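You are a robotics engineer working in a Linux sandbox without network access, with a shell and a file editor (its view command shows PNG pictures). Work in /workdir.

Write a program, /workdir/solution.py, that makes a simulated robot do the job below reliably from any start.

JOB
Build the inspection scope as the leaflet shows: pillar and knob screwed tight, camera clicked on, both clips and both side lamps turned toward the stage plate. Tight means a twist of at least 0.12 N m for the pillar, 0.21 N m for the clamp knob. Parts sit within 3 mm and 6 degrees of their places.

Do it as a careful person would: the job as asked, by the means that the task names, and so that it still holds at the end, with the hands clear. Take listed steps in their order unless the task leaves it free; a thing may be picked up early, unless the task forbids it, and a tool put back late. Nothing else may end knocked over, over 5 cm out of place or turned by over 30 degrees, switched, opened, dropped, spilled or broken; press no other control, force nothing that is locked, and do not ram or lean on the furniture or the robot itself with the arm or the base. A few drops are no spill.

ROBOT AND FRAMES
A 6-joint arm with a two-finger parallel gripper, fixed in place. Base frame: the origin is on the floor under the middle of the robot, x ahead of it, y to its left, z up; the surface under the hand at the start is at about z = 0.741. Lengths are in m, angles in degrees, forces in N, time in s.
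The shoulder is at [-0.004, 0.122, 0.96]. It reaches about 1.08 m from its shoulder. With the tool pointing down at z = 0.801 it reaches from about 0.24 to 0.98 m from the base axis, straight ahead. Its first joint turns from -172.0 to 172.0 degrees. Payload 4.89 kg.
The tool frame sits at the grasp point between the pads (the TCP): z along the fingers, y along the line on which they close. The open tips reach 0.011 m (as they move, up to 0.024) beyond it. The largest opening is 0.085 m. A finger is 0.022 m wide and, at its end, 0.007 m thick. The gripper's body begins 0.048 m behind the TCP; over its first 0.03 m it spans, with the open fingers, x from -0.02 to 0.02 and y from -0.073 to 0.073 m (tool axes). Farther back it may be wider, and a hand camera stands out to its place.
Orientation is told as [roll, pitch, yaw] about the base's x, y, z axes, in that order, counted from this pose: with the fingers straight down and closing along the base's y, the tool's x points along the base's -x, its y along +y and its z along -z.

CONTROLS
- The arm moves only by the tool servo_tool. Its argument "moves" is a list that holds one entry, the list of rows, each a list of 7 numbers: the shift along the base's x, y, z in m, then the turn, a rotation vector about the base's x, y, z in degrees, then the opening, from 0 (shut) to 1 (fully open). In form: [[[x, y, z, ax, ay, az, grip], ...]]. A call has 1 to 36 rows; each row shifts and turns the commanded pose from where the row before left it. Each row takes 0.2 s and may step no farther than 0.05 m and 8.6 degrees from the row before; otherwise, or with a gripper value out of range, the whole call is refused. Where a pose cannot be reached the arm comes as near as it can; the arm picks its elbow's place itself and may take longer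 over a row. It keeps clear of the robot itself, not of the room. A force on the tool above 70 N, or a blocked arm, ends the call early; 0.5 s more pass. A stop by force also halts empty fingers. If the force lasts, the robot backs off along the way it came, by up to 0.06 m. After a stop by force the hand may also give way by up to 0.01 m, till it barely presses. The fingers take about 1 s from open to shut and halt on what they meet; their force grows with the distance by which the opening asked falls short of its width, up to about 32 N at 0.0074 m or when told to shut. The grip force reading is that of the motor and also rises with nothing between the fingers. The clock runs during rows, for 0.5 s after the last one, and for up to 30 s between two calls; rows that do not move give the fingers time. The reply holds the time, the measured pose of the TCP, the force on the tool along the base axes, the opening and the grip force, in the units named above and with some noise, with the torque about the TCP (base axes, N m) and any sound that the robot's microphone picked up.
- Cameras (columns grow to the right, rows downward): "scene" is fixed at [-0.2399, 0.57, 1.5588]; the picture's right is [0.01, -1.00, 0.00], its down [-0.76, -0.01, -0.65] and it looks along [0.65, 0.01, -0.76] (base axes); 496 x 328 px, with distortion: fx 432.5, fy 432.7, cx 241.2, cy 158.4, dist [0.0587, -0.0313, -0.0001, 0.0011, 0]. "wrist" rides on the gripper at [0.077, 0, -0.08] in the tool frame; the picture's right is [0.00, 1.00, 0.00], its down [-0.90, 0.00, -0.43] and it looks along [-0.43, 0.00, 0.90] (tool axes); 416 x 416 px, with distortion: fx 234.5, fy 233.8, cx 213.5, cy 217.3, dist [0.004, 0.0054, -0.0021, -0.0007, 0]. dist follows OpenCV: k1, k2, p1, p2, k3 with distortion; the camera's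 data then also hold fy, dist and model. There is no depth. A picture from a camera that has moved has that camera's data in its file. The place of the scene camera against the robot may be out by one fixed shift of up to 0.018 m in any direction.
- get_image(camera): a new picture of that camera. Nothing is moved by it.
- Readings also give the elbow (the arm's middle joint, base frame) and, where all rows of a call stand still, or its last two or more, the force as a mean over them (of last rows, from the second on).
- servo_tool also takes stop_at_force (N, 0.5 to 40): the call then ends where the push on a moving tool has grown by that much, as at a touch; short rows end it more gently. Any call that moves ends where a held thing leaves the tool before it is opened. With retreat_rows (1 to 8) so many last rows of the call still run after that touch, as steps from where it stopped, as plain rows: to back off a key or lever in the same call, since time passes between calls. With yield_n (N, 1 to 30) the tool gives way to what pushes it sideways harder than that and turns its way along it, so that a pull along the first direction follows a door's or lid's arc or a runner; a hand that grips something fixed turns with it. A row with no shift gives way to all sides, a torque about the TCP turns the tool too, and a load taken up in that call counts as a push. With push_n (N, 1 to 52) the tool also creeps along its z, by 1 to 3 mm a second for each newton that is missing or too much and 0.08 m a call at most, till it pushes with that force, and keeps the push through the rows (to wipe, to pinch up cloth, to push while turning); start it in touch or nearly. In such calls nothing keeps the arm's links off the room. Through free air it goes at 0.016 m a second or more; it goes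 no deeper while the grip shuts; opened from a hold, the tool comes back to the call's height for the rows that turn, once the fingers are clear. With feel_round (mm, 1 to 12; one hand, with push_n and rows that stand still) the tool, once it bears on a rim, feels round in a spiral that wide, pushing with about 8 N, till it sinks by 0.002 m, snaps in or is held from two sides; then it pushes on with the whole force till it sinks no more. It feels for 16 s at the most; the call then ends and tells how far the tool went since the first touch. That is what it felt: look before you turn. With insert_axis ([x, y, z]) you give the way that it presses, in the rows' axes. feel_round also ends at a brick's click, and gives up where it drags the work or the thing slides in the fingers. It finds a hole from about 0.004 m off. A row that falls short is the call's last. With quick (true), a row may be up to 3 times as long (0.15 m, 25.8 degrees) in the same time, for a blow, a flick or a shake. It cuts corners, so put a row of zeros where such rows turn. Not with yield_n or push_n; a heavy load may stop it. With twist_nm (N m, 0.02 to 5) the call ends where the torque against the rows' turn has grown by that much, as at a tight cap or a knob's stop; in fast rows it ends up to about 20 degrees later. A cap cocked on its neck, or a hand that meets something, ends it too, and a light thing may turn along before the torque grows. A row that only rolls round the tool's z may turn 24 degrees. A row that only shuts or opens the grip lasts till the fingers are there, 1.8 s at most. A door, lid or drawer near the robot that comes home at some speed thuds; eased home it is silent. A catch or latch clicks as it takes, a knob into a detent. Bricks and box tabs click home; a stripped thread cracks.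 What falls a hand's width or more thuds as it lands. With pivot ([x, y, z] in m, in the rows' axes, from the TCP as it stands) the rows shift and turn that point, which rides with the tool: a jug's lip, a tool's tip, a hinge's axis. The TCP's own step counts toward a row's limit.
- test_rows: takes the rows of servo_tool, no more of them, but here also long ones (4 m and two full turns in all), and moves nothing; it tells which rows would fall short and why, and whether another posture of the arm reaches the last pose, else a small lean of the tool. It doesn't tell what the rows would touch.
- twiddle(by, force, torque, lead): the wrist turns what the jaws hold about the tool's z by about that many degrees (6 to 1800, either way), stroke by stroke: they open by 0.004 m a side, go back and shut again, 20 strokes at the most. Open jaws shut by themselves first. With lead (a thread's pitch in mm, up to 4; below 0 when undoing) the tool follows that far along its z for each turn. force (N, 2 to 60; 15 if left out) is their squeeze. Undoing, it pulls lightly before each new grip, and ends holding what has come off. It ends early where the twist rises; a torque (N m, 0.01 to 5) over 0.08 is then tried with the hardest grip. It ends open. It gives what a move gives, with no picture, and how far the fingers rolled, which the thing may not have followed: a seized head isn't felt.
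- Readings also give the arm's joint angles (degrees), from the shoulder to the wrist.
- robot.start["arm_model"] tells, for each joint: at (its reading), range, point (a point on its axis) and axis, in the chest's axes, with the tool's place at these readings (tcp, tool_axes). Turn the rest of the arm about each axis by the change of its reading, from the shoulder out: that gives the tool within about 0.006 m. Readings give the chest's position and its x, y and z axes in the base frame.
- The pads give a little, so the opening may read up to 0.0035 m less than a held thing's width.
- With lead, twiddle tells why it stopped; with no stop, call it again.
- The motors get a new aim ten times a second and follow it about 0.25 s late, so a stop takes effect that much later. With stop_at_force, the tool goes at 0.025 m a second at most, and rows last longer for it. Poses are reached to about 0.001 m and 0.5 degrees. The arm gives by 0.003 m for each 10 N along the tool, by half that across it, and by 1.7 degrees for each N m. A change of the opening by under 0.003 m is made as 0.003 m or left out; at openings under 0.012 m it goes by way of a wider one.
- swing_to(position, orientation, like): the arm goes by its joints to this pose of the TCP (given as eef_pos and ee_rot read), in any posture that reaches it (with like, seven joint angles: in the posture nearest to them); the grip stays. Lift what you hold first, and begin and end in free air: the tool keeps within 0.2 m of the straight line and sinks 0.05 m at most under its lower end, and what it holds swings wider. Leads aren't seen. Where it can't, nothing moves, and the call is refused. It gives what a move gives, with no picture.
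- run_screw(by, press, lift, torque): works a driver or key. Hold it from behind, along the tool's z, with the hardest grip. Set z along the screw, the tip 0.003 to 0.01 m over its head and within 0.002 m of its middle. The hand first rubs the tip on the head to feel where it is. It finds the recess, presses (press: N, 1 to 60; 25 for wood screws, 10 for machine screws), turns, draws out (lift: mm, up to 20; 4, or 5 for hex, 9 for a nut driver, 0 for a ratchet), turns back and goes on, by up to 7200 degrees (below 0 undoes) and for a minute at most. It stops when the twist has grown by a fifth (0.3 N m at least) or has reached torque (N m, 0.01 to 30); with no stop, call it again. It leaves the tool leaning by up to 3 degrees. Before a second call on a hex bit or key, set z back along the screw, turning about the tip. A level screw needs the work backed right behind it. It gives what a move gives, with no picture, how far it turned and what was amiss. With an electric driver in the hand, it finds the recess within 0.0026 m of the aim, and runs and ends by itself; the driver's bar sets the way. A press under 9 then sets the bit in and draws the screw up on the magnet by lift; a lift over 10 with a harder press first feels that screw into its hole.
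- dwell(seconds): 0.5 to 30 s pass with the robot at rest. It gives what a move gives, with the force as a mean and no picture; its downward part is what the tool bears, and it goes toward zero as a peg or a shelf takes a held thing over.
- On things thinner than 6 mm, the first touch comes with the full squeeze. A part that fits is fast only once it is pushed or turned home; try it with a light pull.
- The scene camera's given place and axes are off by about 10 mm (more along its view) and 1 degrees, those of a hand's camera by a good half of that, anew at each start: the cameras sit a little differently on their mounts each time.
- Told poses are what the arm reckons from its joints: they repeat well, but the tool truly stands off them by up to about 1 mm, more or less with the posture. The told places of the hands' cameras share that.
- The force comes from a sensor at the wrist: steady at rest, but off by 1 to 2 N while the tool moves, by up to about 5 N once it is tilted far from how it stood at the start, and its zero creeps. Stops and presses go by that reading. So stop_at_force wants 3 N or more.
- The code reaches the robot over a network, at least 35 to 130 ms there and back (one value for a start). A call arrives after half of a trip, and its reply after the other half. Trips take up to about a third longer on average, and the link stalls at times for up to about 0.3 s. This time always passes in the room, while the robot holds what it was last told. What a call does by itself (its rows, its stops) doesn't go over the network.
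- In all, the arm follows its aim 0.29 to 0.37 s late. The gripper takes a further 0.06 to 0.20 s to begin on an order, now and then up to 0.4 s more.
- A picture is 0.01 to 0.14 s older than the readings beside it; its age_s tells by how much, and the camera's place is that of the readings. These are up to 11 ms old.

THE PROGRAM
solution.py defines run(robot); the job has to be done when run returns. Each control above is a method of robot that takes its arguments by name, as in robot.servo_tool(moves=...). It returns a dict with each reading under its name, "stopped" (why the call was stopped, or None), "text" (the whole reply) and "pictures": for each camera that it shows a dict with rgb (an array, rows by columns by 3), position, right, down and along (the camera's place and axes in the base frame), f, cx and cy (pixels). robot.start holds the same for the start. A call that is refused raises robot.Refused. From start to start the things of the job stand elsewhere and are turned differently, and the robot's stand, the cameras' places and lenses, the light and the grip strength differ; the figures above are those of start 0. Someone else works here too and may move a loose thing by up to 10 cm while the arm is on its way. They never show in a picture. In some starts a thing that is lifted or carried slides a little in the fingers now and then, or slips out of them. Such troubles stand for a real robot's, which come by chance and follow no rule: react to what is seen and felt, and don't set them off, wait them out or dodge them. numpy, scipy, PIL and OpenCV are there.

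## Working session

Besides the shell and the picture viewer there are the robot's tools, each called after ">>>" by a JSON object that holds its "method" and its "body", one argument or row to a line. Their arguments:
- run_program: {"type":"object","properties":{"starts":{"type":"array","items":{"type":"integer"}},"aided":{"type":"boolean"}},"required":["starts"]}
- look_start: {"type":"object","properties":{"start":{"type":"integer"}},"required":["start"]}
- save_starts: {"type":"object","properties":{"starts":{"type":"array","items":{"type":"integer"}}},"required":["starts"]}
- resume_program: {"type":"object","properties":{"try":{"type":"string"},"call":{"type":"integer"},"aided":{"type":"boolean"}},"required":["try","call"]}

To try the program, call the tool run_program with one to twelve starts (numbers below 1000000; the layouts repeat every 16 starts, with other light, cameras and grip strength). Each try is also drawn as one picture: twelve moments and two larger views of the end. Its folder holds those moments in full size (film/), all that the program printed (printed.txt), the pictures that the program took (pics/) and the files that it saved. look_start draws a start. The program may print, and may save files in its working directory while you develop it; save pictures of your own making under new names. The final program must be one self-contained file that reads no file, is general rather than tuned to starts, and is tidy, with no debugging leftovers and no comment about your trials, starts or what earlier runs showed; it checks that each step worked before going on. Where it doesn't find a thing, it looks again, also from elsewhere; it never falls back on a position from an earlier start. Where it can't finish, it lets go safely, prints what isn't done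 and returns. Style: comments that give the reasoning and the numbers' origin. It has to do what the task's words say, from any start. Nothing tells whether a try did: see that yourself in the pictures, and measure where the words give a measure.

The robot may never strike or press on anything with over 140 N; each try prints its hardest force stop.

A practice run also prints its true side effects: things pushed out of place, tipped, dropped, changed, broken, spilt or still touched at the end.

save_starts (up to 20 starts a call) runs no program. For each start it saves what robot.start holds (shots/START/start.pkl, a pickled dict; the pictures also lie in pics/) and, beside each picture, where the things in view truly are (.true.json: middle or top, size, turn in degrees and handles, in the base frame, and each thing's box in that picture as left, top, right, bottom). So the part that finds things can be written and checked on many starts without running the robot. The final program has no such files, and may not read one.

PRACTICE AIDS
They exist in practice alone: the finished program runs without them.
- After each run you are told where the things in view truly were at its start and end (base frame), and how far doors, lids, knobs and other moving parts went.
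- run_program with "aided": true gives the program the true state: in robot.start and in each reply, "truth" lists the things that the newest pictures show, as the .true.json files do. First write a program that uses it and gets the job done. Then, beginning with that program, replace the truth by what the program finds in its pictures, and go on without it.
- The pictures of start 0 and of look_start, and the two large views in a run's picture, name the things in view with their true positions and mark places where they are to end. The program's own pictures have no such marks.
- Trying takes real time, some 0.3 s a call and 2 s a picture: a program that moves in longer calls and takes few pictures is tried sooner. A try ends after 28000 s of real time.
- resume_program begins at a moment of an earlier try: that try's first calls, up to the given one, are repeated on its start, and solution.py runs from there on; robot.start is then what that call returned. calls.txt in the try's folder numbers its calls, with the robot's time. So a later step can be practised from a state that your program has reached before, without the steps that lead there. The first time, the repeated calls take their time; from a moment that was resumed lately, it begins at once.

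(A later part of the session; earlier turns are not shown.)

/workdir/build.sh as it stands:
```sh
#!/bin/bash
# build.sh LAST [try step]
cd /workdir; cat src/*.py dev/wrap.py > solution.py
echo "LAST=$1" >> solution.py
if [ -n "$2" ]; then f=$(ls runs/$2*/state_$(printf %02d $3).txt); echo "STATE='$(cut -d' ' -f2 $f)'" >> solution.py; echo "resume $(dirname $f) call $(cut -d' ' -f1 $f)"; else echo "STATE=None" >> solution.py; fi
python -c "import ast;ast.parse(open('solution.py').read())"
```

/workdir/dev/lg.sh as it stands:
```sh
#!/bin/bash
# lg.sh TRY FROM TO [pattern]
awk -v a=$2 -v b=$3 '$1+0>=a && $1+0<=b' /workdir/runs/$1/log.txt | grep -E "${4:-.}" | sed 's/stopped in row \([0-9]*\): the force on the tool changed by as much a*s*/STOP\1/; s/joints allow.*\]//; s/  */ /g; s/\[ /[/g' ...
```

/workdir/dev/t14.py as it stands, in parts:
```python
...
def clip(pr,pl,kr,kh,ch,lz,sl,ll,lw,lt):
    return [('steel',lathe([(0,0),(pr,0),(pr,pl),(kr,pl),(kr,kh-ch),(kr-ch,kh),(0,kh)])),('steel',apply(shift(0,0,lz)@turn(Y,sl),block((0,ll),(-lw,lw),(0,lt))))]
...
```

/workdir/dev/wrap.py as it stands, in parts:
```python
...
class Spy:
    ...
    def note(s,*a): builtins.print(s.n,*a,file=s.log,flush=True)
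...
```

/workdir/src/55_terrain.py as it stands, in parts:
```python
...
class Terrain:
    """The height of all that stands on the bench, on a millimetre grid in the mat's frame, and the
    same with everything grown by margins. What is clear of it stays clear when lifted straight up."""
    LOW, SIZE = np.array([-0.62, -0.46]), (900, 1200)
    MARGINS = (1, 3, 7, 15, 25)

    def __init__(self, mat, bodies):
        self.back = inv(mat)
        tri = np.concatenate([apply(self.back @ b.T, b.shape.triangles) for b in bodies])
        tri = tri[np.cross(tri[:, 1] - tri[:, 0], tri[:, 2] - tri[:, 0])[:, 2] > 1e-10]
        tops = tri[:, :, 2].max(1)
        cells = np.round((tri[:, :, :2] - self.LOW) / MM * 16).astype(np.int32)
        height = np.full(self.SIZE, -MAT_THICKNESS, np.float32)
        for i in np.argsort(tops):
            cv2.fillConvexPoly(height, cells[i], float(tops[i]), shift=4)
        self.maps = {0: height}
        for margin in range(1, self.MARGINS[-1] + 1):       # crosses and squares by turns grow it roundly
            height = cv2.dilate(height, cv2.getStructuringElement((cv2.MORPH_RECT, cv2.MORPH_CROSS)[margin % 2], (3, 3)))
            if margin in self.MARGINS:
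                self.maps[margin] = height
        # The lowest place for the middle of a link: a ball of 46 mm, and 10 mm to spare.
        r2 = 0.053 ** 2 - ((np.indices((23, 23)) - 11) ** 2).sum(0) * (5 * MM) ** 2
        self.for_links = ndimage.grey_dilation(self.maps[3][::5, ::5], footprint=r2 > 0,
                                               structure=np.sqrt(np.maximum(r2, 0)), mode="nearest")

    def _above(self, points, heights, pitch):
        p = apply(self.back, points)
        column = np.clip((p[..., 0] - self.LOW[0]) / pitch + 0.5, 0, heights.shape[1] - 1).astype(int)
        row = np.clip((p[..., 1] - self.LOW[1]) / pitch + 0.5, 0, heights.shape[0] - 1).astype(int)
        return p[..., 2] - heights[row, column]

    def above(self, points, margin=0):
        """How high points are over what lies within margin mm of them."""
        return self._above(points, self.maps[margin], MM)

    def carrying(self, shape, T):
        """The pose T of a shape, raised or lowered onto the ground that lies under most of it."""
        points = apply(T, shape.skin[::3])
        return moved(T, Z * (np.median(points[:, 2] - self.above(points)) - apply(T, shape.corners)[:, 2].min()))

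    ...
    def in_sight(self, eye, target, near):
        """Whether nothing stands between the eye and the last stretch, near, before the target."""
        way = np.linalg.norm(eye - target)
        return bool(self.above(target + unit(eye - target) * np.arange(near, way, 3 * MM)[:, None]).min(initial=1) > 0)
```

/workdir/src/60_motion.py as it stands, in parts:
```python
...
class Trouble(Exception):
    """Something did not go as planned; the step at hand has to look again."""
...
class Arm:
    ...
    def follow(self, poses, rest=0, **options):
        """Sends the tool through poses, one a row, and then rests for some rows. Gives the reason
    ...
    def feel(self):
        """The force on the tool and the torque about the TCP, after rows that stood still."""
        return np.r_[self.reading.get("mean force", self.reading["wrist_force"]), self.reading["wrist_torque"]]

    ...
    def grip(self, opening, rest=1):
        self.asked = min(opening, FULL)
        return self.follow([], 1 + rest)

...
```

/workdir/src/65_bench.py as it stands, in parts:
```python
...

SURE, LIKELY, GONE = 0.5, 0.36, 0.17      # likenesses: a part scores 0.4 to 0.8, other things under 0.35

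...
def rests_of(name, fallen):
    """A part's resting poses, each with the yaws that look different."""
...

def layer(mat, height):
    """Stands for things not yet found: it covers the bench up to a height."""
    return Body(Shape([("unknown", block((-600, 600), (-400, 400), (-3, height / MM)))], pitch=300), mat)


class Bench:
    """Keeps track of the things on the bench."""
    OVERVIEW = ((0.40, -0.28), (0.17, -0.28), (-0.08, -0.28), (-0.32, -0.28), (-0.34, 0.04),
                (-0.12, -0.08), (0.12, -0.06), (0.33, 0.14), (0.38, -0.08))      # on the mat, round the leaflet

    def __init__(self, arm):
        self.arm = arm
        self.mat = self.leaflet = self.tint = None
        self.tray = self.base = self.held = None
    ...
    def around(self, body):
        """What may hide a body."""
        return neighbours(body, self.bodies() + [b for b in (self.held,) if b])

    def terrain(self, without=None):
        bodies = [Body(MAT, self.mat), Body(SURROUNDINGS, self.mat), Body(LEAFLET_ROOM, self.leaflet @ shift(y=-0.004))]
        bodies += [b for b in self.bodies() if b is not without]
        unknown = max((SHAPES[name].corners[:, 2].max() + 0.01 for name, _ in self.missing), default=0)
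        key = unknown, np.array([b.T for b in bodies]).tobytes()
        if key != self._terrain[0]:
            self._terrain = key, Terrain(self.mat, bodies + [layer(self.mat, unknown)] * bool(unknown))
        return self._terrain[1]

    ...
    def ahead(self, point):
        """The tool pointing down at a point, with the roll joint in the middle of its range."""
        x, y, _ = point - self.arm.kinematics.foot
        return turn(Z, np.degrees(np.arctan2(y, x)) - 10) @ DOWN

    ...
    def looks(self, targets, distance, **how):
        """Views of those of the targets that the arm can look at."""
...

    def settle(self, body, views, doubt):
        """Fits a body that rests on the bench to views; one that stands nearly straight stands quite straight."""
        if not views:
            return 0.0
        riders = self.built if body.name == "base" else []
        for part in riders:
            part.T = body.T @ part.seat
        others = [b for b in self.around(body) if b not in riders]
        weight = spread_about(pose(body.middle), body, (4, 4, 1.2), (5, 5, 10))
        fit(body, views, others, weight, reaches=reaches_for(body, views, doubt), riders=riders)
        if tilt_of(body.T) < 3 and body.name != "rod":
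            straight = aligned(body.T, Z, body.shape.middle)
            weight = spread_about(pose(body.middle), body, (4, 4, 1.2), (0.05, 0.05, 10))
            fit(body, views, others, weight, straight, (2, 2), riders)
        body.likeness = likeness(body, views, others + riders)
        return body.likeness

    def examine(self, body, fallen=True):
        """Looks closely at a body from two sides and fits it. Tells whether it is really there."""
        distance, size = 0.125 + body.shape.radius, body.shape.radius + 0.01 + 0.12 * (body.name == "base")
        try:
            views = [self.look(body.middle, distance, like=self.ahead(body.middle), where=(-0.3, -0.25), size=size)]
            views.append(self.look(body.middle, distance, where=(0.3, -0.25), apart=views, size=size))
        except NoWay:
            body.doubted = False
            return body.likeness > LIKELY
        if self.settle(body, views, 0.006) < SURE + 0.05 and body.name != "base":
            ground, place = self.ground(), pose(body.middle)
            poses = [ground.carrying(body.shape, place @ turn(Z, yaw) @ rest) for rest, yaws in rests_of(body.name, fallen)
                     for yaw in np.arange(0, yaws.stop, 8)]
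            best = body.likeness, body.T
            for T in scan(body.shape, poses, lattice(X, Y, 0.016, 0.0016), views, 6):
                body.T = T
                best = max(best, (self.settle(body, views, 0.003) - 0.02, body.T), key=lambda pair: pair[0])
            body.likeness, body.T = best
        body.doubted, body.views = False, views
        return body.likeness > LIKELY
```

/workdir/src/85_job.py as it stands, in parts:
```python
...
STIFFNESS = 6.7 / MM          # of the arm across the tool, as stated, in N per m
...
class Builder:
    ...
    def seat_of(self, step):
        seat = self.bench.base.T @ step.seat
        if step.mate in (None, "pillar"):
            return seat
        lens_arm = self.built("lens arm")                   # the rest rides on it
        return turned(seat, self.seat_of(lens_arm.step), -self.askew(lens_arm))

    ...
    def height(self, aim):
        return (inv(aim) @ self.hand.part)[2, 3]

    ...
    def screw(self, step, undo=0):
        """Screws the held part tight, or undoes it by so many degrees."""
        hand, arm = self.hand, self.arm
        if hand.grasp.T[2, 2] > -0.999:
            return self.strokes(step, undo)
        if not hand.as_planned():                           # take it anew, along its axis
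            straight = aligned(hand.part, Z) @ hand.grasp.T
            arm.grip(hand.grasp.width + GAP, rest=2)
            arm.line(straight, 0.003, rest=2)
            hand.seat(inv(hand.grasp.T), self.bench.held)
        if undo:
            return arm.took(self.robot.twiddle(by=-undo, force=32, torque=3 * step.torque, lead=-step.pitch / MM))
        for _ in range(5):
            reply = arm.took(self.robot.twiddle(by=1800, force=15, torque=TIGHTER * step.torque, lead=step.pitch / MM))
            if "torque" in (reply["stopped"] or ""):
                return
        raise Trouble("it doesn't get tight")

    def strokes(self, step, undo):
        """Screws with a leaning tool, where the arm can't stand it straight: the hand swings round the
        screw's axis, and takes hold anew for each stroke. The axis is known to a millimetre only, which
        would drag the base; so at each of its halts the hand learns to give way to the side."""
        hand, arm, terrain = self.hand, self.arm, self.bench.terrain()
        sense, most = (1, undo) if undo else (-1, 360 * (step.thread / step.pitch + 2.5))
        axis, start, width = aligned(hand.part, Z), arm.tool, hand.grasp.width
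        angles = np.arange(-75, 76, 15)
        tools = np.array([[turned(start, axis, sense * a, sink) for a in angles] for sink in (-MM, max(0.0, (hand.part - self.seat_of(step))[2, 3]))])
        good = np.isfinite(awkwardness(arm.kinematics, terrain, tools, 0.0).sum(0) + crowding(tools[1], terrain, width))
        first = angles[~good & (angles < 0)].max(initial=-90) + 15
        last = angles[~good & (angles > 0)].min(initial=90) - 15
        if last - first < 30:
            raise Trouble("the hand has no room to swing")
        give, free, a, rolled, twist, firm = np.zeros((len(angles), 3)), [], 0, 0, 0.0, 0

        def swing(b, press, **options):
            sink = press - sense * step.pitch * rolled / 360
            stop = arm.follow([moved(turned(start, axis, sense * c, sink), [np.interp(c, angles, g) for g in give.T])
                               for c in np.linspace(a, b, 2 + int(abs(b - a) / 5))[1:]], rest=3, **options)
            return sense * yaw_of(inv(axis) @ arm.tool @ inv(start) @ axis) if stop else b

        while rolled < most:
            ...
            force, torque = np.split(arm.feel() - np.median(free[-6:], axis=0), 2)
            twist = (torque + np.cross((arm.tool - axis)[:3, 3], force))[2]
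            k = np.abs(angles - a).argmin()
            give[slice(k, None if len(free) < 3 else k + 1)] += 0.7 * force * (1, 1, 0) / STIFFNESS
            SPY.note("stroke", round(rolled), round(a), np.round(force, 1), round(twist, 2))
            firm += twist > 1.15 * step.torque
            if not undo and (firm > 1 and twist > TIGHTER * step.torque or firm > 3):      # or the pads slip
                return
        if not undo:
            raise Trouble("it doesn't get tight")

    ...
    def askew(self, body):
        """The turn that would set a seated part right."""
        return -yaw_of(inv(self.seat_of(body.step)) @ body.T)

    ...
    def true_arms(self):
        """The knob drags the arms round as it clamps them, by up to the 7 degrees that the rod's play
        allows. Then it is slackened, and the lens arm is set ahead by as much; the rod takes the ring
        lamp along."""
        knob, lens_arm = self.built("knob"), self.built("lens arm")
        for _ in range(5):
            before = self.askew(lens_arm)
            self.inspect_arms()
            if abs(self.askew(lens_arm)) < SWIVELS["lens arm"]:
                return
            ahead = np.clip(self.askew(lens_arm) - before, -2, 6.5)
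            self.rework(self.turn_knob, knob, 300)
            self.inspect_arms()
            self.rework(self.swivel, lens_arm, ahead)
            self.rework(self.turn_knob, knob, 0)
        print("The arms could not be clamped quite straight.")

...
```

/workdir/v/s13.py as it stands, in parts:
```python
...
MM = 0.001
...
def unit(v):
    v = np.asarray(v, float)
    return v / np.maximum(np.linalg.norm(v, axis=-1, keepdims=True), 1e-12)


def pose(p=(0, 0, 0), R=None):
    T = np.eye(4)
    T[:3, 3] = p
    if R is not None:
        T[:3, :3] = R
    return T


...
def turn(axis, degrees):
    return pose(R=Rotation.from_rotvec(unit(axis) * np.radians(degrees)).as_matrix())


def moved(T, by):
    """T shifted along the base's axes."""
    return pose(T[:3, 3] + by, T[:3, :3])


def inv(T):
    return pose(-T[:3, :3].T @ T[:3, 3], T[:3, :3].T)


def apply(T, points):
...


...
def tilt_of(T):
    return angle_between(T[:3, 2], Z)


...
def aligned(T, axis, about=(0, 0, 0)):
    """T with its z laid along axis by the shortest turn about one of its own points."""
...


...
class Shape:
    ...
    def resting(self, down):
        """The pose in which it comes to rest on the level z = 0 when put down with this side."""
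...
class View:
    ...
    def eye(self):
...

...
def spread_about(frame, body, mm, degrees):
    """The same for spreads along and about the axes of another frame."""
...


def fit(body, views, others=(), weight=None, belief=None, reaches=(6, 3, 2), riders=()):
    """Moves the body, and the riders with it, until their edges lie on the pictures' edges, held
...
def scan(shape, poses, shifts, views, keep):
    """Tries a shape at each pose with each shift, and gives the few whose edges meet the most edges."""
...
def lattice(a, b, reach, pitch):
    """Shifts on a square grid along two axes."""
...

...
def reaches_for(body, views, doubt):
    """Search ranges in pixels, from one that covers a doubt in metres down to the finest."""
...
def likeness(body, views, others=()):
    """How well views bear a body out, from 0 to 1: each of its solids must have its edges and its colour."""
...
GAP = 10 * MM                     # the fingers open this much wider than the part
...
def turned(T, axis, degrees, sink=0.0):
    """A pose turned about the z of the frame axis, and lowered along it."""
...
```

View /workdir/v/a.png

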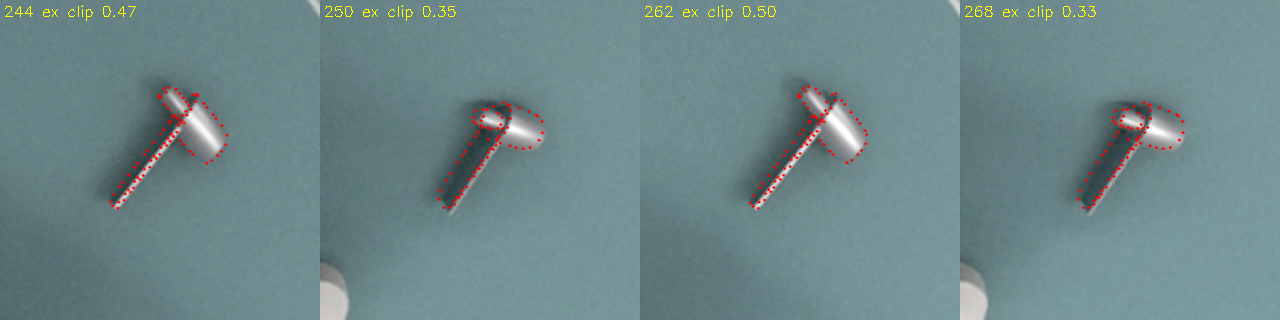

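```bash
cd /workdir && sed -n '/def resting/,/^    def \|^class \|^def /p' src/20_shapes.py | head -30; sed -n '/^def aligned/,/^def /p' src/10_geometry.py | head -16; grep -n "examine(" src/*.py | cut -c1-150; cat dev/data.py | head -14
```

```text
    def resting(self, down):
        """The pose in which it comes to rest on the level z = 0 when put down with this side."""
        faces, down = ConvexHull(self.corners).equations, unit(down)
        depth = -(faces[:, :3] @ self.mass_centre + faces[:, 3])
        for _ in range(8):                                   # it tips onto the face under its centre of mass
            down = faces[np.argmax(faces[:, :3] @ down / depth), :3]
        T = inv(aligned(np.eye(4), -down))
        return moved(T, -np.r_[apply(T, self.middle)[:2], apply(T, self.corners)[:, 2].min()])

    def hides(self, eye, points):
def aligned(T, axis, about=(0, 0, 0)):
    """T with its z laid along axis by the shortest turn about one of its own points."""
    w = np.cross(T[:3, 2], axis)
    w = w if np.linalg.norm(w) > 1e-9 else T[:3, 0]
    R = turn(w, angle_between(T[:3, 2], axis))[:3, :3] @ T[:3, :3]
    return pose(apply(T, about) - R @ np.asarray(about, float), R)
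src/65_bench.py:194:                    if body.likeness > sure or examine and self.examine(body, fallen):
src/65_bench.py:242:            elif not self.examine(doubted):
src/65_bench.py:262:    def examine(self, body, fallen=True):
src/85_job.py:372:            if not bench.examine(body):
src/85_job.py:388:            if grasp and bench.examine(other):
exec(open('/workdir/dev/shapefit.py').read())
import os,time
def loadk(k,mount=True):
    L=pickle.load(open(sorted(glob.glob(f'/workdir/runs/00[89]_start{k}/log.pkl'))[-1],'rb'))
    d=np.median([r['picture']['position']-(told_pose(r['last'])@LENS)[:3,3] for r in L['log']],axis=0)
    f=f'/workdir/dev/m/{k}.npy';M=np.load(f) if mount and os.path.exists(f) else np.eye(4)
    V={}
    for r in L['log']:
        p=dict(r['picture']);p['position']=p['position']-d
        v=View(p,M);v.tool=v.told@inv(LENS);v.opening=r['last']['gripper_width'];v.blind=blind_spots(v,v.tool,v.opening);v.tag=r['tag'];v.read=told_pose(r['last'])
        V.setdefault(r['tag'],[]).append(v)
    L['V']=V;L['d']=d;L['M']=M;L['all']=[v for vs in V.values() for v in vs]
    return L
def truth(L,name): return [t for t in L['things'] if t['name']==name]
```

```bash
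cd /workdir && cat > dev/ed.py <<'E'
class F:
    def __init__(s,p): s.p='/workdir/'+p;s.s=open(s.p).read()
    def rep(s,a,b):
        assert s.s.count(a)==1,(s.s.count(a),a)
        s.s=s.s.replace(a,b);s.w();return s
    def between(s,a,b,new):
        assert s.s.count(a)==1,(s.s.count(a),a)
        i=s.s.index(a);j=s.s.index(b,i) if b else len(s.s);s.s=s.s[:i]+new+s.s[j:];s.w();return s
    def w(s): open(s.p,'w').write(s.s)
E
python - <<'E'
exec(open('/workdir/dev/ed.py').read())
f=F('src/55_terrain.py')
f.rep('''same with everything grown by margins. What is clear of it stays clear when lifted straight up."""''','''same with everything grown by margins. What is clear of it stays clear when lifted straight up.
    unknown: the height of things not yet found, which may be anywhere on the bench."""''')
f.rep("def __init__(self, mat, bodies):","def __init__(self, mat, bodies, unknown=-1.0):")
f.rep("""        self.maps = {0: height}
""","""        self.known = height.copy()
        height[60:860] = np.maximum(height[60:860], unknown)
        self.maps = {0: height}
""")
f.rep("""        way = np.linalg.norm(eye - target)
        return bool(self.above(target + unit(eye - target) * np.arange(near, way, 3 * MM)[:, None]).min(initial=1) > 0)""",
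"""        ray = target + unit(eye - target) * np.arange(near, np.linalg.norm(eye - target), 3 * MM)[:, None]
        return bool(self._above(ray, self.known, MM).min(initial=1) > 0)""")
f=F('src/65_bench.py')
f.between("def layer(mat, height):","class Bench:","")
f.rep("for name, _ in self.missing), default=0)","for name, _ in self.missing), default=-1.0)")
f.rep("Terrain(self.mat, bodies + [layer(self.mat, unknown)] * bool(unknown))","Terrain(self.mat, bodies, unknown)")
f.rep("SURE, LIKELY, GONE = 0.5, 0.36, 0.17      # likenesses: a part scores 0.4 to 0.8, other things under 0.35",
"""# Likenesses: a part scores 0.4 to 0.8, a shiny one at times 0.3; other things score under 0.35, a bare place under 0.17.
SURE, LIKELY, STILL_THERE, GONE = 0.5, 0.36, 0.27, 0.17""")
f.rep("examine and self.examine(body, fallen):","examine and self.examine(body, fallen, LIKELY):")
f.between("    def settle(self",None,'''    def settle(self, body, views, doubt):
        """Fits a body on the bench to views. Where it nearly rests on one of its sides, it rests quite so."""
        if not views:
            return 0.0
        riders = self.built if body.name == "base" else []
        for part in riders:
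            part.T = body.T @ part.seat
        others = [b for b in self.around(body) if b not in riders]
        weight = spread_about(pose(body.middle), body, (4, 4, 1.2), (5, 5, 10))
        fit(body, views, others, weight, reaches=reaches_for(body, views, doubt), riders=riders)
        body.likeness = likeness(body, views, others + riders)
        free, lying = (body.likeness, body.T), tilt_of(body.T) > 3
        rest = body.shape.resting(-body.T[2, :3]) if lying else np.eye(4)
        if body.name != "rod" and tilt_of(body.T @ inv(rest)) < 15:
            level = aligned(body.T @ inv(rest), Z, apply(rest, body.shape.middle)) @ rest
            weight = spread_about(pose(body.middle), body, (4, 4, 1.2), (0.4, 0.4, 10) if lying else (0.05, 0.05, 10))
            fit(body, views, others, weight, level, (3, 2, 2), riders)
            body.likeness = likeness(body, views, others + riders)
            if lying and not riders and body.likeness < free[0] - 0.05:      # it leans on something
                body.likeness, body.T = free
        return body.likeness

    def examine(self, body, fallen=True, enough=STILL_THERE):
        """Looks closely at a body from two sides, or four if it is hard to make out, and fits it. Tells
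        whether it is really there."""
        distance, size = 0.125 + body.shape.radius, body.shape.radius + 0.01 + 0.12 * (body.name == "base")
        views = []
        for _ in range(2):
            count = len(views)
            for right in (-0.3, 0.3):
                views += self.looks([body.middle], distance, like=None if views else self.ahead(body.middle),
                                    where=(right, -0.25), apart=views, size=size)
            if len(views) > count and self.settle(body, views, 0.006) < SURE + 0.05 and body.name != "base":
                self.rescan(body, views, fallen)
            if not GONE < body.likeness < SURE + 0.03:
                break
        body.doubted, body.views = False, views
        return body.likeness > enough

    def rescan(self, body, views, fallen):
        """Tries all the ways in which a part may lie at about its place, and keeps the best."""
        ground, place = self.ground(), pose(body.middle)
        poses = [ground.carrying(body.shape, place @ turn(Z, yaw) @ rest) for rest, yaws in rests_of(body.name, fallen)
                 for yaw in np.arange(0, yaws.stop, 8)]
        best = body.likeness, body.T
        for T in scan(body.shape, poses, lattice(X, Y, 0.016, 0.0016), views, 6):
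            body.T = T
            best = max(best, (self.settle(body, views, 0.003) - 0.02, body.T), key=lambda pair: pair[0])
        body.likeness, body.T = best
''')
f=F('src/85_job.py')
f.between("        def swing(b, press, **options):","        if not undo:\n            raise",'''        def swing(b, press):
            sink = press - sense * step.pitch * rolled / 360
            arm.follow([moved(turned(start, axis, sense * c, sink), [np.interp(c, angles, g) for g in give.T])
                        for c in np.linspace(a, b, 2 + int(abs(b - a) / 8))[1:]], rest=2)
            return b

        while rolled < most:
            if a == last or not free:
                arm.grip(width + GAP, rest=2)
                free.append(arm.feel())
                a = swing(first, -0.5 * MM)
                free.append(arm.feel())
                arm.grip(0, rest=2)
            by = min(last - a, 15 if len(free) < 5 else 30)
            a, rolled = swing(a + by, 0.3 * MM), rolled + by
            force, torque = np.split(arm.feel() - np.median(free[-6:], axis=0), 2)
            twist = (torque + np.cross((arm.tool - axis)[:3, 3], force))[2]
            k = np.abs(angles - a).argmin()
            give[slice(k, None if len(free) < 3 else k + 1)] += 0.7 * force * (1, 1, 0) / STIFFNESS
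            SPY.note("stroke", round(rolled), round(a), np.round(force, 1), round(twist, 2))
            # The pads slip at about 0.25 N m on the pillar and 0.35 on the knob, which spares the threads.
            firm += twist > step.torque + 0.03
            if not undo and (twist > step.torque + 0.07 or firm > 2):
                return
''')
f.rep("give, free, a, rolled, twist, firm = np.zeros((len(angles), 3)), [], 0, 0, 0.0, 0","give, free, a, rolled, firm = np.zeros((len(angles), 3)), [], 0, 0, 0")
f.rep("""        tools = np.array([[turned(start, axis, sense * a, sink) for a in angles] for sink in (-MM, max(0.0, (hand.part - self.seat_of(step))[2, 3]))])
""","""        sinks = -MM, max(0.0, self.height(self.seat_of(step)))
        tools = np.array([[turned(start, axis, sense * a, sink) for a in angles] for sink in sinks])
""")
f.rep("""        for _ in range(5):
            before = self.askew(lens_arm)""","""        for k in range(6):
            before = self.askew(lens_arm)""")
f.rep("""            ahead = np.clip(self.askew(lens_arm) - before, -2, 6.5)
""","""            ahead = np.clip((self.askew(lens_arm) - before) * (1 if k else 0.25), -1, 6.5)      # the first turns drag most
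""")
E
./build.sh 11 016_start0 10
```

```text
resume runs/016_start0 call 655
```

>>> {"method": "resume_program", "body": {
  "try": "runs/016_start0",
  "call": 655
}}

```text
start 0: the program ran to its end; ended at 2371 s after 507 calls; force stops 0; side effects: none; picture: runs/021_start0/film.png
truly, at the start (base frame, m): scope base middle [0.487, 0.727, 0.76], turned -45.0 degrees; stage plate middle [0.318, 0.658, 0.746], turned 103.0 degrees; stage clip middle [0.341, 0.613, 0.747], turned -172.0 degrees; side lamp middle [0.411, 0.426, 0.749], turned 148.0 degrees; stage clip middle [0.508, 0.482, 0.755], turned -67.0 degrees; side lamp middle [0.532, 0.607, 0.75], turned 100.0 degrees; guide rod middle [0.71, 0.557, 0.813], turned -45.0 degrees; long sleeve middle [0.695, 0.501, 0.777], turned -159.0 degrees; short sleeve middle [0.401, 0.601, 0.757], turned 150.0 degrees; ring lamp middle [0.359, 0.861, 0.751], turned 132.0 degrees; lens arm middle [0.2, 0.905, 0.753], turned -94.0 degrees; top washer middle [0.607, 0.363, 0.757], turned -45.0 degrees; zoom lens middle [0.205, 0.747, 0.789], turned -32.0 degrees; camera adapter middle [0.819, 0.596, 0.762], turned 77.0 degrees; pillar middle [0.755, 0.512, 0.821], turned -45.0 degrees; clamp knob middle [0.378, 0.497, 0.755], turned -176.0 degrees
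truly, at the end (base frame, m): scope base middle [0.487, 0.727, 0.76], turned -45.0 degrees; stage plate middle [0.471, 0.712, 0.76], turned 41.0 degrees; stage clip middle [0.447, 0.736, 0.767], turned -45.0 degrees; side lamp middle [0.411, 0.426, 0.749], turned 148.0 degrees; side lamp middle [0.532, 0.607, 0.75], turned 100.0 degrees; guide rod middle [0.549, 0.79, 0.822], turned -35.0 degrees; long sleeve middle [0.528, 0.768, 0.786], turned -150.0 degrees; short sleeve middle [0.528, 0.768, 0.849], turned -18.0 degrees; ring lamp middle [0.5, 0.742, 0.825], turned -46.0 degrees; lens arm middle [0.504, 0.745, 0.875], turned -46.0 degrees; top washer middle [0.529, 0.769, 0.889], turned 116.0 degrees; zoom lens middle [0.205, 0.747, 0.789], turned -32.0 degrees; camera adapter middle [0.819, 0.596, 0.762], turned 77.0 degrees; clamp knob middle [0.528, 0.769, 0.905], turned -45.0 degrees; video camera middle [0.636, 0.284, 0.764], turned 143.0 degrees; leaflet middle [0.652, 0.964, 0.875], turned -41.0 degrees
```

```bash
cd /workdir && r=$(ls runs | tail -1); dev/lg.sh $r 0 9999 "inspect arm lens|PRINT|confirm" 170 | awk '{printf "%s %s %s| ", $1,$2,$NF=="]"?$(NF-1):$NF}'; echo; dev/lg.sh $r 0 9999 "stroke " 60 | sed 's/stroke //; s/\[.*\]//' | awk '$4>0.085 || $4<-0.1' | tr '\n' '|' | cut -c1-900; echo;  dev/lg.sh $r 0 9999 "stroke " 60 | tr -d '[]' | awk '{f=sqrt($5*$5+$6*$6); if(f>m)m=f; s+=f} END{print "side max",m,"mean",s/NR}'
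```

```text
829 confirm -150.14]| 833 inspect -8.4| 880 inspect -2.28]| 896 inspect 1.77]| 943 inspect -7.88]| 990 inspect -0.66]| 1006 inspect 6.12]| 1052 inspect -3.31]| 1099 inspect 3.07]| 1115 inspect 6.05]| 1160 inspect -1.38]| 
817 2145 45  0.11|823 2220 -15  0.1|824 2250 15  0.29|846 15 -45  -0.13|924 225 15  0.09|925 240 30  0.1|926 255 45  0.11|931 300 -45  0.28|932 330 -15  0.27|933 360 15  0.29|956 15 -45  -0.24|957 30 -30  -0.12|1035 240 30  0.11|1036 255 45  0.12|1037 270 60  0.16|1041 300 -45  0.27|1042 330 -15  0.3|1065 15 -45  -0.22|1066 30 -30  -0.11|1143 225 15  0.1|1144 240 30  0.1|1145 255 45  0.1|1146 270 60  0.13|1150 300 -45  0.37|

side max 5.09902 mean 1.31264
```

```bash
cd /workdir && python - <<'E'
exec(open('/workdir/dev/ed.py').read())
f=F('src/85_job.py')
f.between("        give, free, a, rolled, firm =","        if not undo:\n            raise",'''        halts = np.linspace(first, last, 1 + int(np.ceil((last - first) / 30)))
        give, free, a, rolled, firm = np.zeros((len(halts), 3)), [], 0, 0, 0

        def swing(b, press):
            sink = press - sense * step.pitch * rolled / 360
            arm.follow([moved(turned(start, axis, sense * c, sink), [np.interp(c, halts, g) for g in give.T])
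                        for c in np.linspace(a, b, 2 + int(abs(b - a) / 8))[1:]], rest=2)
            return b

        for k in itertools.cycle(range(1, len(halts))):
            if k == 1:
                arm.grip(width + GAP, rest=2)
                free.append(arm.feel())
                a = swing(first, -0.5 * MM)
                free.append(arm.feel())
                arm.grip(0, rest=2)
            a, rolled = swing(halts[k], 0.3 * MM), rolled + halts[k] - a
            force, torque = np.split(arm.feel() - np.median(free[-6:], axis=0), 2)
            twist = (torque + np.cross((arm.tool - axis)[:3, 3], force))[2]
            give[k:None if len(free) == 2 else k + 1] += 0.7 * force * (1, 1, 0) / STIFFNESS
            SPY.note("stroke", round(rolled), round(a), np.round(force, 1), round(twist, 2))
            # The pads slip at about 0.25 N m on the pillar and 0.3 on the knob, which spares the threads.
            firm += twist > step.torque + 0.03
            if rolled >= undo if undo else twist > step.torque + 0.07 or firm > 2:
                return
            if rolled > 360 * (step.thread / step.pitch + 2.5):
                raise Trouble("it doesn't get tight")
''')
f.rep("""        if not undo:
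            raise Trouble("it doesn't get tight")
""","")
f.rep("""        sense, most = (1, undo) if undo else (-1, 360 * (step.thread / step.pitch + 2.5))
""","""        sense = 1 if undo else -1
""")
f.rep("self.turn_knob, knob, 300)","self.turn_knob, knob, 120)")
E
head -12 src/10_geometry.py
```

```text
import copy
import functools

import cv2
import numpy as np
from scipy import ndimage
from scipy.spatial import ConvexHull, cKDTree
from scipy.spatial.transform import Rotation

MM = 0.001
X, Y, Z = np.eye(3)
```

```bash
cd /workdir && sed -i 's/^import functools$/import functools\nimport itertools/' src/10_geometry.py && cat src/*.py > v/all.py; python dev/undef.py v/all.py | grep -v "unused local"; ./build.sh 16; cat > dev/sum.sh <<'E'
#!/bin/bash
# sum.sh RUN... : steps, troubles and the arms' yaw
for r in "$@"; do echo "## $r"; awk '/=====/{printf "%s:%s ",$1,$3} /PRINT/{$2="";printf "\n  !%s ",$0} /recovered/{printf "(rec %s) ",$3} /inspect arm lens/{y=$NF=="]"?$(NF-1):$NF; sub(/]/,"",y); printf "<%.1f> ",y} /confirm .* False/{printf "(%s unconfirmed %s) ",$3,$5} /retired/{printf "END"}' /workdir/runs/$r/log.txt | cut -c1-600 | head -${N:-12}; echo; done
E
chmod +x dev/sum.sh
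```

```text
undefined SPY strokes
unused globals ['run']
unused attrs set() {'__init__'}
```

>>> {"method": "run_program", "body": {
  "starts": [12,4,1,2]
}}

```text
start 12: the program ran to its end; ended at 554 s after 250 calls; force stops 0; side effects: none; picture: runs/022_start12/film.png
truly, at the start (base frame, m): scope base middle [0.593, 0.678, 0.76], turned -54.0 degrees; stage plate middle [0.497, 0.491, 0.746], turned -133.0 degrees; stage clip middle [0.674, 0.209, 0.75], turned 49.0 degrees; side lamp middle [0.749, 0.25, 0.747], turned 111.0 degrees; stage clip middle [0.441, 0.598, 0.75], turned 134.0 degrees; side lamp middle [0.775, 0.321, 0.75], turned -76.0 degrees; guide rod middle [0.781, 0.486, 0.813], turned -45.0 degrees; long sleeve middle [0.868, 0.574, 0.772], turned -117.0 degrees; short sleeve middle [0.54, 0.309, 0.757], turned 23.0 degrees; ring lamp middle [0.4, 0.753, 0.751], turned -55.0 degrees; lens arm middle [0.392, 0.935, 0.753], turned 163.0 degrees; top washer middle [0.677, 0.293, 0.757], turned -45.0 degrees; zoom lens middle [0.318, 0.599, 0.789], turned 15.0 degrees; camera adapter middle [0.616, 0.256, 0.762], turned 13.0 degrees; pillar middle [0.826, 0.441, 0.821], turned -45.0 degrees; clamp knob middle [0.402, 0.486, 0.755], turned -44.0 degrees
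truly, at the end (base frame, m): scope base middle [0.593, 0.678, 0.76], turned -54.0 degrees; stage plate middle [0.497, 0.491, 0.746], turned -133.0 degrees; stage clip middle [0.674, 0.209, 0.75], turned 49.0 degrees; side lamp middle [0.749, 0.25, 0.747], turned 111.0 degrees; stage clip middle [0.441, 0.598, 0.75], turned 134.0 degrees; side lamp middle [0.775, 0.321, 0.75], turned -76.0 degrees; guide rod middle [0.746, 0.644, 0.746], turned 10.0 degrees; long sleeve middle [0.868, 0.574, 0.772], turned -117.0 degrees; short sleeve middle [0.54, 0.309, 0.757], turned 23.0 degrees; ring lamp middle [0.4, 0.753, 0.751], turned -55.0 degrees; lens arm middle [0.392, 0.935, 0.753], turned 163.0 degrees; top washer middle [0.677, 0.293, 0.757], turned -45.0 degrees; zoom lens middle [0.318, 0.599, 0.789], turned 15.0 degrees; camera adapter middle [0.616, 0.256, 0.762], turned 13.0 degrees; pillar middle [0.64, 0.712, 0.83], turned -19.0 degrees; clamp knob middle [0.402, 0.486, 0.755], turned -44.0 degrees
FAILED at 1 rod <run_path>.Hopeless: there is no way to take the rod

start 4: the program ran to its end; ended at 2021 s after 816 calls; force stops 0; side effects: none; picture: runs/022_start4/film.png
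truly, at the start (base frame, m): scope base middle [0.466, 0.631, 0.76], turned -41.0 degrees; stage plate middle [0.3, 0.673, 0.746], turned -19.0 degrees; stage clip middle [0.565, 0.559, 0.752], turned -111.0 degrees; side lamp middle [0.527, 0.3, 0.753], turned -54.0 degrees; stage clip middle [0.325, 0.647, 0.748], turned -116.0 degrees; side lamp middle [0.869, 0.519, 0.749], turned -149.0 degrees; guide rod middle [0.71, 0.486, 0.813], turned -45.0 degrees; long sleeve middle [0.739, 0.563, 0.772], turned 135.0 degrees; short sleeve middle [0.563, 0.76, 0.757], turned 113.0 degrees; ring lamp middle [0.411, 0.828, 0.751], turned -44.0 degrees; lens arm middle [0.303, 0.879, 0.753], turned -75.0 degrees; top washer middle [0.607, 0.293, 0.757], turned -45.0 degrees; zoom lens middle [0.353, 0.502, 0.789], turned -69.0 degrees; camera adapter middle [0.7, 0.601, 0.762], turned 168.0 degrees; pillar middle [0.755, 0.441, 0.821], turned -45.0 degrees; clamp knob middle [0.394, 0.451, 0.755], turned -45.0 degrees
truly, at the end (base frame, m): scope base middle [0.483, 0.655, 0.76], turned -41.0 degrees; stage plate middle [0.468, 0.639, 0.76], turned 7.0 degrees; stage clip middle [0.495, 0.616, 0.767], turned 139.0 degrees; side lamp middle [0.536, 0.629, 0.792], turned 175.0 degrees; stage clip middle [0.443, 0.662, 0.767], turned -41.0 degrees; side lamp middle [0.45, 0.706, 0.793], turned -79.0 degrees; guide rod middle [0.542, 0.722, 0.822], turned -67.0 degrees; long sleeve middle [0.522, 0.699, 0.786], turned -96.0 degrees; short sleeve middle [0.522, 0.699, 0.849], turned 144.0 degrees; ring lamp middle [0.496, 0.67, 0.825], turned -42.0 degrees; lens arm middle [0.499, 0.674, 0.875], turned -42.0 degrees; top washer middle [0.522, 0.699, 0.889], turned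 -14.0 degrees; zoom lens middle [0.468, 0.64, 0.884], turned 141.0 degrees; camera adapter middle [0.468, 0.639, 0.933], turned -111.0 degrees; clamp knob middle [0.522, 0.699, 0.905], turned -175.0 degrees; video camera middle [0.468, 0.639, 0.972], turned -42.0 degrees

start 1: the program crashed; ended at 28 s after 17 calls; force stops 0; side effects: none; picture: runs/022_start1/film.png
truly, at the start (base frame, m): scope base middle [0.45, 0.518, 0.76], turned -46.0 degrees; stage plate middle [0.267, 0.558, 0.746], turned 123.0 degrees; stage clip middle [0.703, 0.24, 0.747], turned -22.0 degrees; side lamp middle [0.785, 0.352, 0.753], turned -64.0 degrees; stage clip middle [0.218, 0.589, 0.747], turned -126.0 degrees; side lamp middle [0.557, 0.134, 0.753], turned 122.0 degrees; guide rod middle [0.674, 0.381, 0.813], turned -45.0 degrees; long sleeve middle [0.757, 0.266, 0.771], turned -121.0 degrees; short sleeve middle [0.639, 0.146, 0.756], turned 100.0 degrees; ring lamp middle [0.38, 0.671, 0.751], turned -57.0 degrees; lens arm middle [0.173, 0.683, 0.753], turned 178.0 degrees; top washer middle [0.571, 0.187, 0.757], turned -45.0 degrees; zoom lens middle [0.149, 0.537, 0.789], turned 25.0 degrees; camera adapter middle [0.438, 0.296, 0.767], turned -23.0 degrees; pillar middle [0.72, 0.335, 0.821], turned -45.0 degrees; clamp knob middle [0.779, 0.44, 0.755], turned -56.0 degrees
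truly, at the end (base frame, m): scope base middle [0.45, 0.518, 0.76], turned -46.0 degrees; stage plate middle [0.267, 0.558, 0.746], turned 123.0 degrees; stage clip middle [0.703, 0.24, 0.747], turned -22.0 degrees; side lamp middle [0.785, 0.352, 0.753], turned -64.0 degrees; stage clip middle [0.218, 0.589, 0.747], turned -126.0 degrees; side lamp middle [0.557, 0.134, 0.753], turned 122.0 degrees; guide rod middle [0.674, 0.381, 0.813], turned -45.0 degrees; long sleeve middle [0.757, 0.266, 0.771], turned -121.0 degrees; short sleeve middle [0.639, 0.146, 0.756], turned 100.0 degrees; ring lamp middle [0.38, 0.671, 0.751], turned -57.0 degrees; lens arm middle [0.173, 0.683, 0.753], turned 178.0 degrees; top washer middle [0.571, 0.187, 0.757], turned -45.0 degrees; zoom lens middle [0.149, 0.537, 0.789], turned 25.0 degrees; camera adapter middle [0.438, 0.296, 0.767], turned -23.0 degrees; pillar middle [0.72, 0.335, 0.821], turned -45.0 degrees; clamp knob middle [0.779, 0.44, 0.755], turned -56.0 degrees
Traceback (most recent call last):
  File "solution.py", line 2544, in run
    b,first=Builder(SPY),0;b.bench.survey(View(robot.start['pictures']['scene']))
                           ~~~~~~~~~~~~~~^^^^^^^^^^^^^^^^^^^^^^^^^^^^^^^^^^^^^^^^
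  File "solution.py", line 1367, in survey
    views = self.overview()
  File "solution.py", line 1356, in overview
    return self.looks(targets, 0.33, like=self.mat @ turn(Z, 90) @ DOWN, where=(0, -0.25), size=0.2)
           ~~~~~~~~~~^^^^^^^^^^^^^^^^^^^^^^^^^^^^^^^^^^^^^^^^^^^^^^^^^^^^^^^^^^^^^^^^^^^^^^^^^^^^^^^
  File "solution.py", line 1333, in looks
    views.append(self.look(target, distance, **{"like": self.ahead(target), **how}))
                 ~~~~~~~~~^^^^^^^^^^^^^^^^^^^^^^^^^^^^^^^^^^^^^^^^^^^^^^^^^^^^^^^^^
  File "solution.py", line 1325, in look
    view = self.arm.look(target, distance, self.terrain(), **how)
  File "solution.py", line 1198, in look
    self.travel(T[i], terrain, exact=False)
    ~~~~~~~~~~~^^^^^^^^^^^^^^^^^^^^^^^^^^^^
  File "solution.py", line 1170, in travel
    raise Trouble(stop)
<run_path>.Trouble: stopped in row 6: the arm was blocked; the commanded pose is now the measured one

start 2: the program ran to its end; ended at 2450 s after 1020 calls; force stops 0; side effects: none; picture: runs/022_start2/film.png
truly, at the start (base frame, m): scope base middle [0.511, 0.671, 0.76], turned -45.0 degrees; stage plate middle [0.343, 0.877, 0.746], turned 138.0 degrees; stage clip middle [0.749, 0.32, 0.745], turned 63.0 degrees; side lamp middle [0.691, 0.261, 0.747], turned 104.0 degrees; stage clip middle [0.348, 0.513, 0.75], turned 148.0 degrees; side lamp middle [0.765, 0.386, 0.753], turned 19.0 degrees; guide rod middle [0.745, 0.522, 0.813], turned -45.0 degrees; long sleeve middle [0.623, 0.393, 0.777], turned 114.0 degrees; short sleeve middle [0.898, 0.633, 0.757], turned -20.0 degrees; ring lamp middle [0.424, 0.925, 0.751], turned 42.0 degrees; lens arm middle [0.182, 0.807, 0.753], turned 160.0 degrees; top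 washer middle [0.642, 0.328, 0.757], turned -45.0 degrees; zoom lens middle [0.411, 0.76, 0.789], turned -79.0 degrees; camera adapter middle [0.552, 0.334, 0.758], turned -45.0 degrees; pillar middle [0.79, 0.477, 0.821], turned -45.0 degrees; clamp knob middle [0.478, 0.389, 0.755], turned 115.0 degrees
truly, at the end (base frame, m): scope base middle [0.511, 0.671, 0.76], turned -45.0 degrees; stage plate middle [0.495, 0.656, 0.76], turned 62.0 degrees; stage clip middle [0.471, 0.681, 0.767], turned -45.0 degrees; side lamp middle [0.482, 0.723, 0.792], turned -81.0 degrees; guide rod middle [0.573, 0.733, 0.822], turned -1.0 degrees; long sleeve middle [0.551, 0.712, 0.786], turned 176.0 degrees; short sleeve middle [0.552, 0.712, 0.849], turned -55.0 degrees; ring lamp middle [0.524, 0.685, 0.825], turned -45.0 degrees; lens arm middle [0.528, 0.689, 0.875], turned -46.0 degrees; top washer middle [0.552, 0.713, 0.889], turned -42.0 degrees; zoom lens middle [0.494, 0.656, 0.884], turned -24.0 degrees; camera adapter middle [0.494, 0.656, 0.933], turned -85.0 degrees; clamp knob middle [0.552, 0.712, 0.905], turned -45.0 degrees; video camera middle [0.494, 0.656, 0.973], turned -46.0 degrees
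```

```bash
cd /workdir && dev/sum.sh $(ls runs | tail -4)
```

```text
## 022_start1

## 022_start12
50:0 175:1 
  !191  rod: stopped in row 7: the held thing left the tool; the commanded pose is now the measured one (rod unconfirmed 0.41) (rec rod) 

## 022_start2
(rec base) 84:0 122:1 161:2 190:3 224:4 255:5 
  !276  clip: it has shifted in the fingers 364:6 399:7 443:8 478:9 510:10 <-2.7> <-1.6> <0.5> <-3.7> <-2.4> <4.1> <3.2> <4.3> <0.8> <0.1> 716:11 799:12 901:13 <-0.3> 939:14 976:15 END

## 022_start4
38:0 (rec base) (pillar unconfirmed 0.44) (rec pillar) 128:1 175:2 204:3 239:4 270:5 321:6 355:7 389:8 423:9 455:10 <-2.5> <-0.8> <0.3> <-0.7> 549:11 620:12 697:13 <-0.9> 736:14 772:15 END
```

```bash
cd /workdir && for r in $(ls runs | tail -13); do echo -n "$r $(stat -c %y runs/$r/film.png | cut -c12-16) $(ls runs/$r/pics | wc -l); "; done; echo; cat runs/022_start1/log.txt | cut -c1-170; tail -3 runs/022_start1/calls.txt; echo --12; dev/lg.sh 022_start12 175 250 "" 150 | grep -v "^ " | head -14; echo --4; dev/lg.sh 022_start4 38 128 "" 130 | head -24
```

```text
016_start0 00:00 630; 016_start12 00:00 52; 016_start13 00:00 750; 016_start4 00:00 412; 017_start13 00:00 82; 018_start13 00:00 88; 019_start0 00:00 176; 020_start13 00:00 36; 021_start0 00:00 118; 022_start1 00:00 20; 022_start12 00:00 140; 022_start2 00:00 648; 022_start4 00:00 522; 
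1 travel/look [617.5  83.9 986.5] F [-16.9   7.9   4. ] M [-60 -83 -57] w83.3 
17 travel/look [763.8 291.6 969.1] F [-0.2  0.6  0.1] M [-11  -4  -1] w85.1 stopped in row 6: the arm was blocked; the commanded pose is the forearm leant on something, u
15 26.3 s servo_tool
16 26.4 s get_image
17 28.1 s servo_tool
--12
175 confirm pillar True 0.39 [0.27 -0.17 1.42 -0.07 -0.05 -14.49]
175 ===== 1 rod t=394
181 examine rod True 0.56 [0.05 -0.04 -0.21 -0.08 -0.01 -4.22] tilt 0 [257. -24. 70.]
181 plan rod 2.5 lean 15/15 True [3.54 3.54 114.52]
188 took rod w8.1 [0.09 0. 0.4 0. 0.1 -0. ]
190 sight rod 0.41 [0.05 0.04 0.15 0.01 0.55 -0.02]
191 travel/carry [712.3 647. 927.3] F [0.4 0. 1.4] M [0 10 -2] w0.0 stopped in row 7: the held thing left the tool; the commande
191 PRINT rod: stopped in row 7: the held thing left the tool; the commanded pose is now the measured one
194 confirm rod False 0.41 [96.96 -10.05 33.75 -0.46 0.22 30.48]
210 examine rod True 0.51 [-9.9 1.22 0.04 0.56 5.03 -0.23] tilt 95 [68. -35. 10.]
210 recovered rod
220 examine rod True 0.46 [-4.59 6.58 127.21 -174.06 28. -0.01] tilt 85 [79. -32. 15.]
220 plan rod None True None
224 examine camera True 0.69 [-0.26 -0.31 0.03 0. -0. 0.33] tilt 0 [193. -139. 27.]
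--4
38 examine clip True 0.45 [1.54 0.26 3.3 11.44 2.13 -0.37] tilt 90 [-127. -182. 6.]
38 survey [-0.25 -0.01 -14.04 0.12 -0.04 -0.2 ] [] [('pillar', 0.41), ('rod', 0.43), ('washer', 0.48), ('camera', 0.73), ('lens ar
38 ===== 0 pillar t=92
42 examine base False 0.07 [-3.29 0.05 -0.18 0. 0.01 0.08] tilt 0 [-21. -94. 18.]
54 examine base True 0.60 [-0.1 -0.02 0.04 0.01 0.09 0.05] tilt 0 [-23. -64. 18.]
54 recovered base
64 examine pillar True 0.44 [-0.2 -0.11 0.68 -0.01 -0.05 12.26] tilt 0 [321. -23. 81.]
64 plan pillar 0.0 lean 0/0 True [0. 0. 106.28]
72 took pillar w19.6 [0.1 0. 0.22 0. -0.14 0. ]
73 lift/attempt [754.3 442.2 904.4] F [0.5 -0.1 0.1] M [2 5 -1] w7.7 stopped in row 8: the held thing left the tool; the commande
75 confirm pillar False 0.44 [345.29 -39.79 17.63 -0.27 0.16 12.06]
91 examine pillar True 0.46 [0.28 -0.19 1.29 0.06 -0.24 -11.15] tilt 0 [321. -23. 81.]
91 recovered pillar
101 examine pillar True 0.48 [-0.3 -0.03 -0.12 -0.04 -0.01 10.31] tilt 0 [320. -23. 81.]
101 plan pillar 0.0 lean 0/0 True [0. 0. 106.28]
108 took pillar w19.6 [0.43 0. 1.09 0. 0.11 -0. ]
110 sight pillar 0.38 [0.4 0.15 0.18 0.32 -0.3 -0.07]
112 sight pillar 0.38 [0.07 0.24 -0.11 -0.22 0.89 0.09]
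112 aims base [0.05 0.07 0.08] aim [0. 0. 0.] part [0.2 -1.74 27.08 -0.91 -0.01] lag [-0.13 -0.13 -0.1 0.04 0.02 -0.05]
115 sight pillar 0.38 [0.14 0.03 -0.11 0. -0.49 -0.5 ]
115 aims base [0.01 -0.02 0.17] aim [0. 0. 0.] part [-0.05 1.75 16.18 0.54 0.12] lag [-0.24 -0.08 -0.23 -0.13 -0.01 -0. ]
118 sight pillar 0.35 [0.02 -0. -0.26 -0.03 0.12 0.02]
118 aims base [-0.06 -0.03 -0.02] aim [0. 0. 0.] part [0.25 -0.56 15.75 -0.1 0.06] lag [0.12 -0.2 0.02 -0.03 0.01 0. ]
119 pass_rim/lower [519.9 699.3 901.8] F [0.2 0.9 -2.4] M [-14 1 2] w19.6 
```

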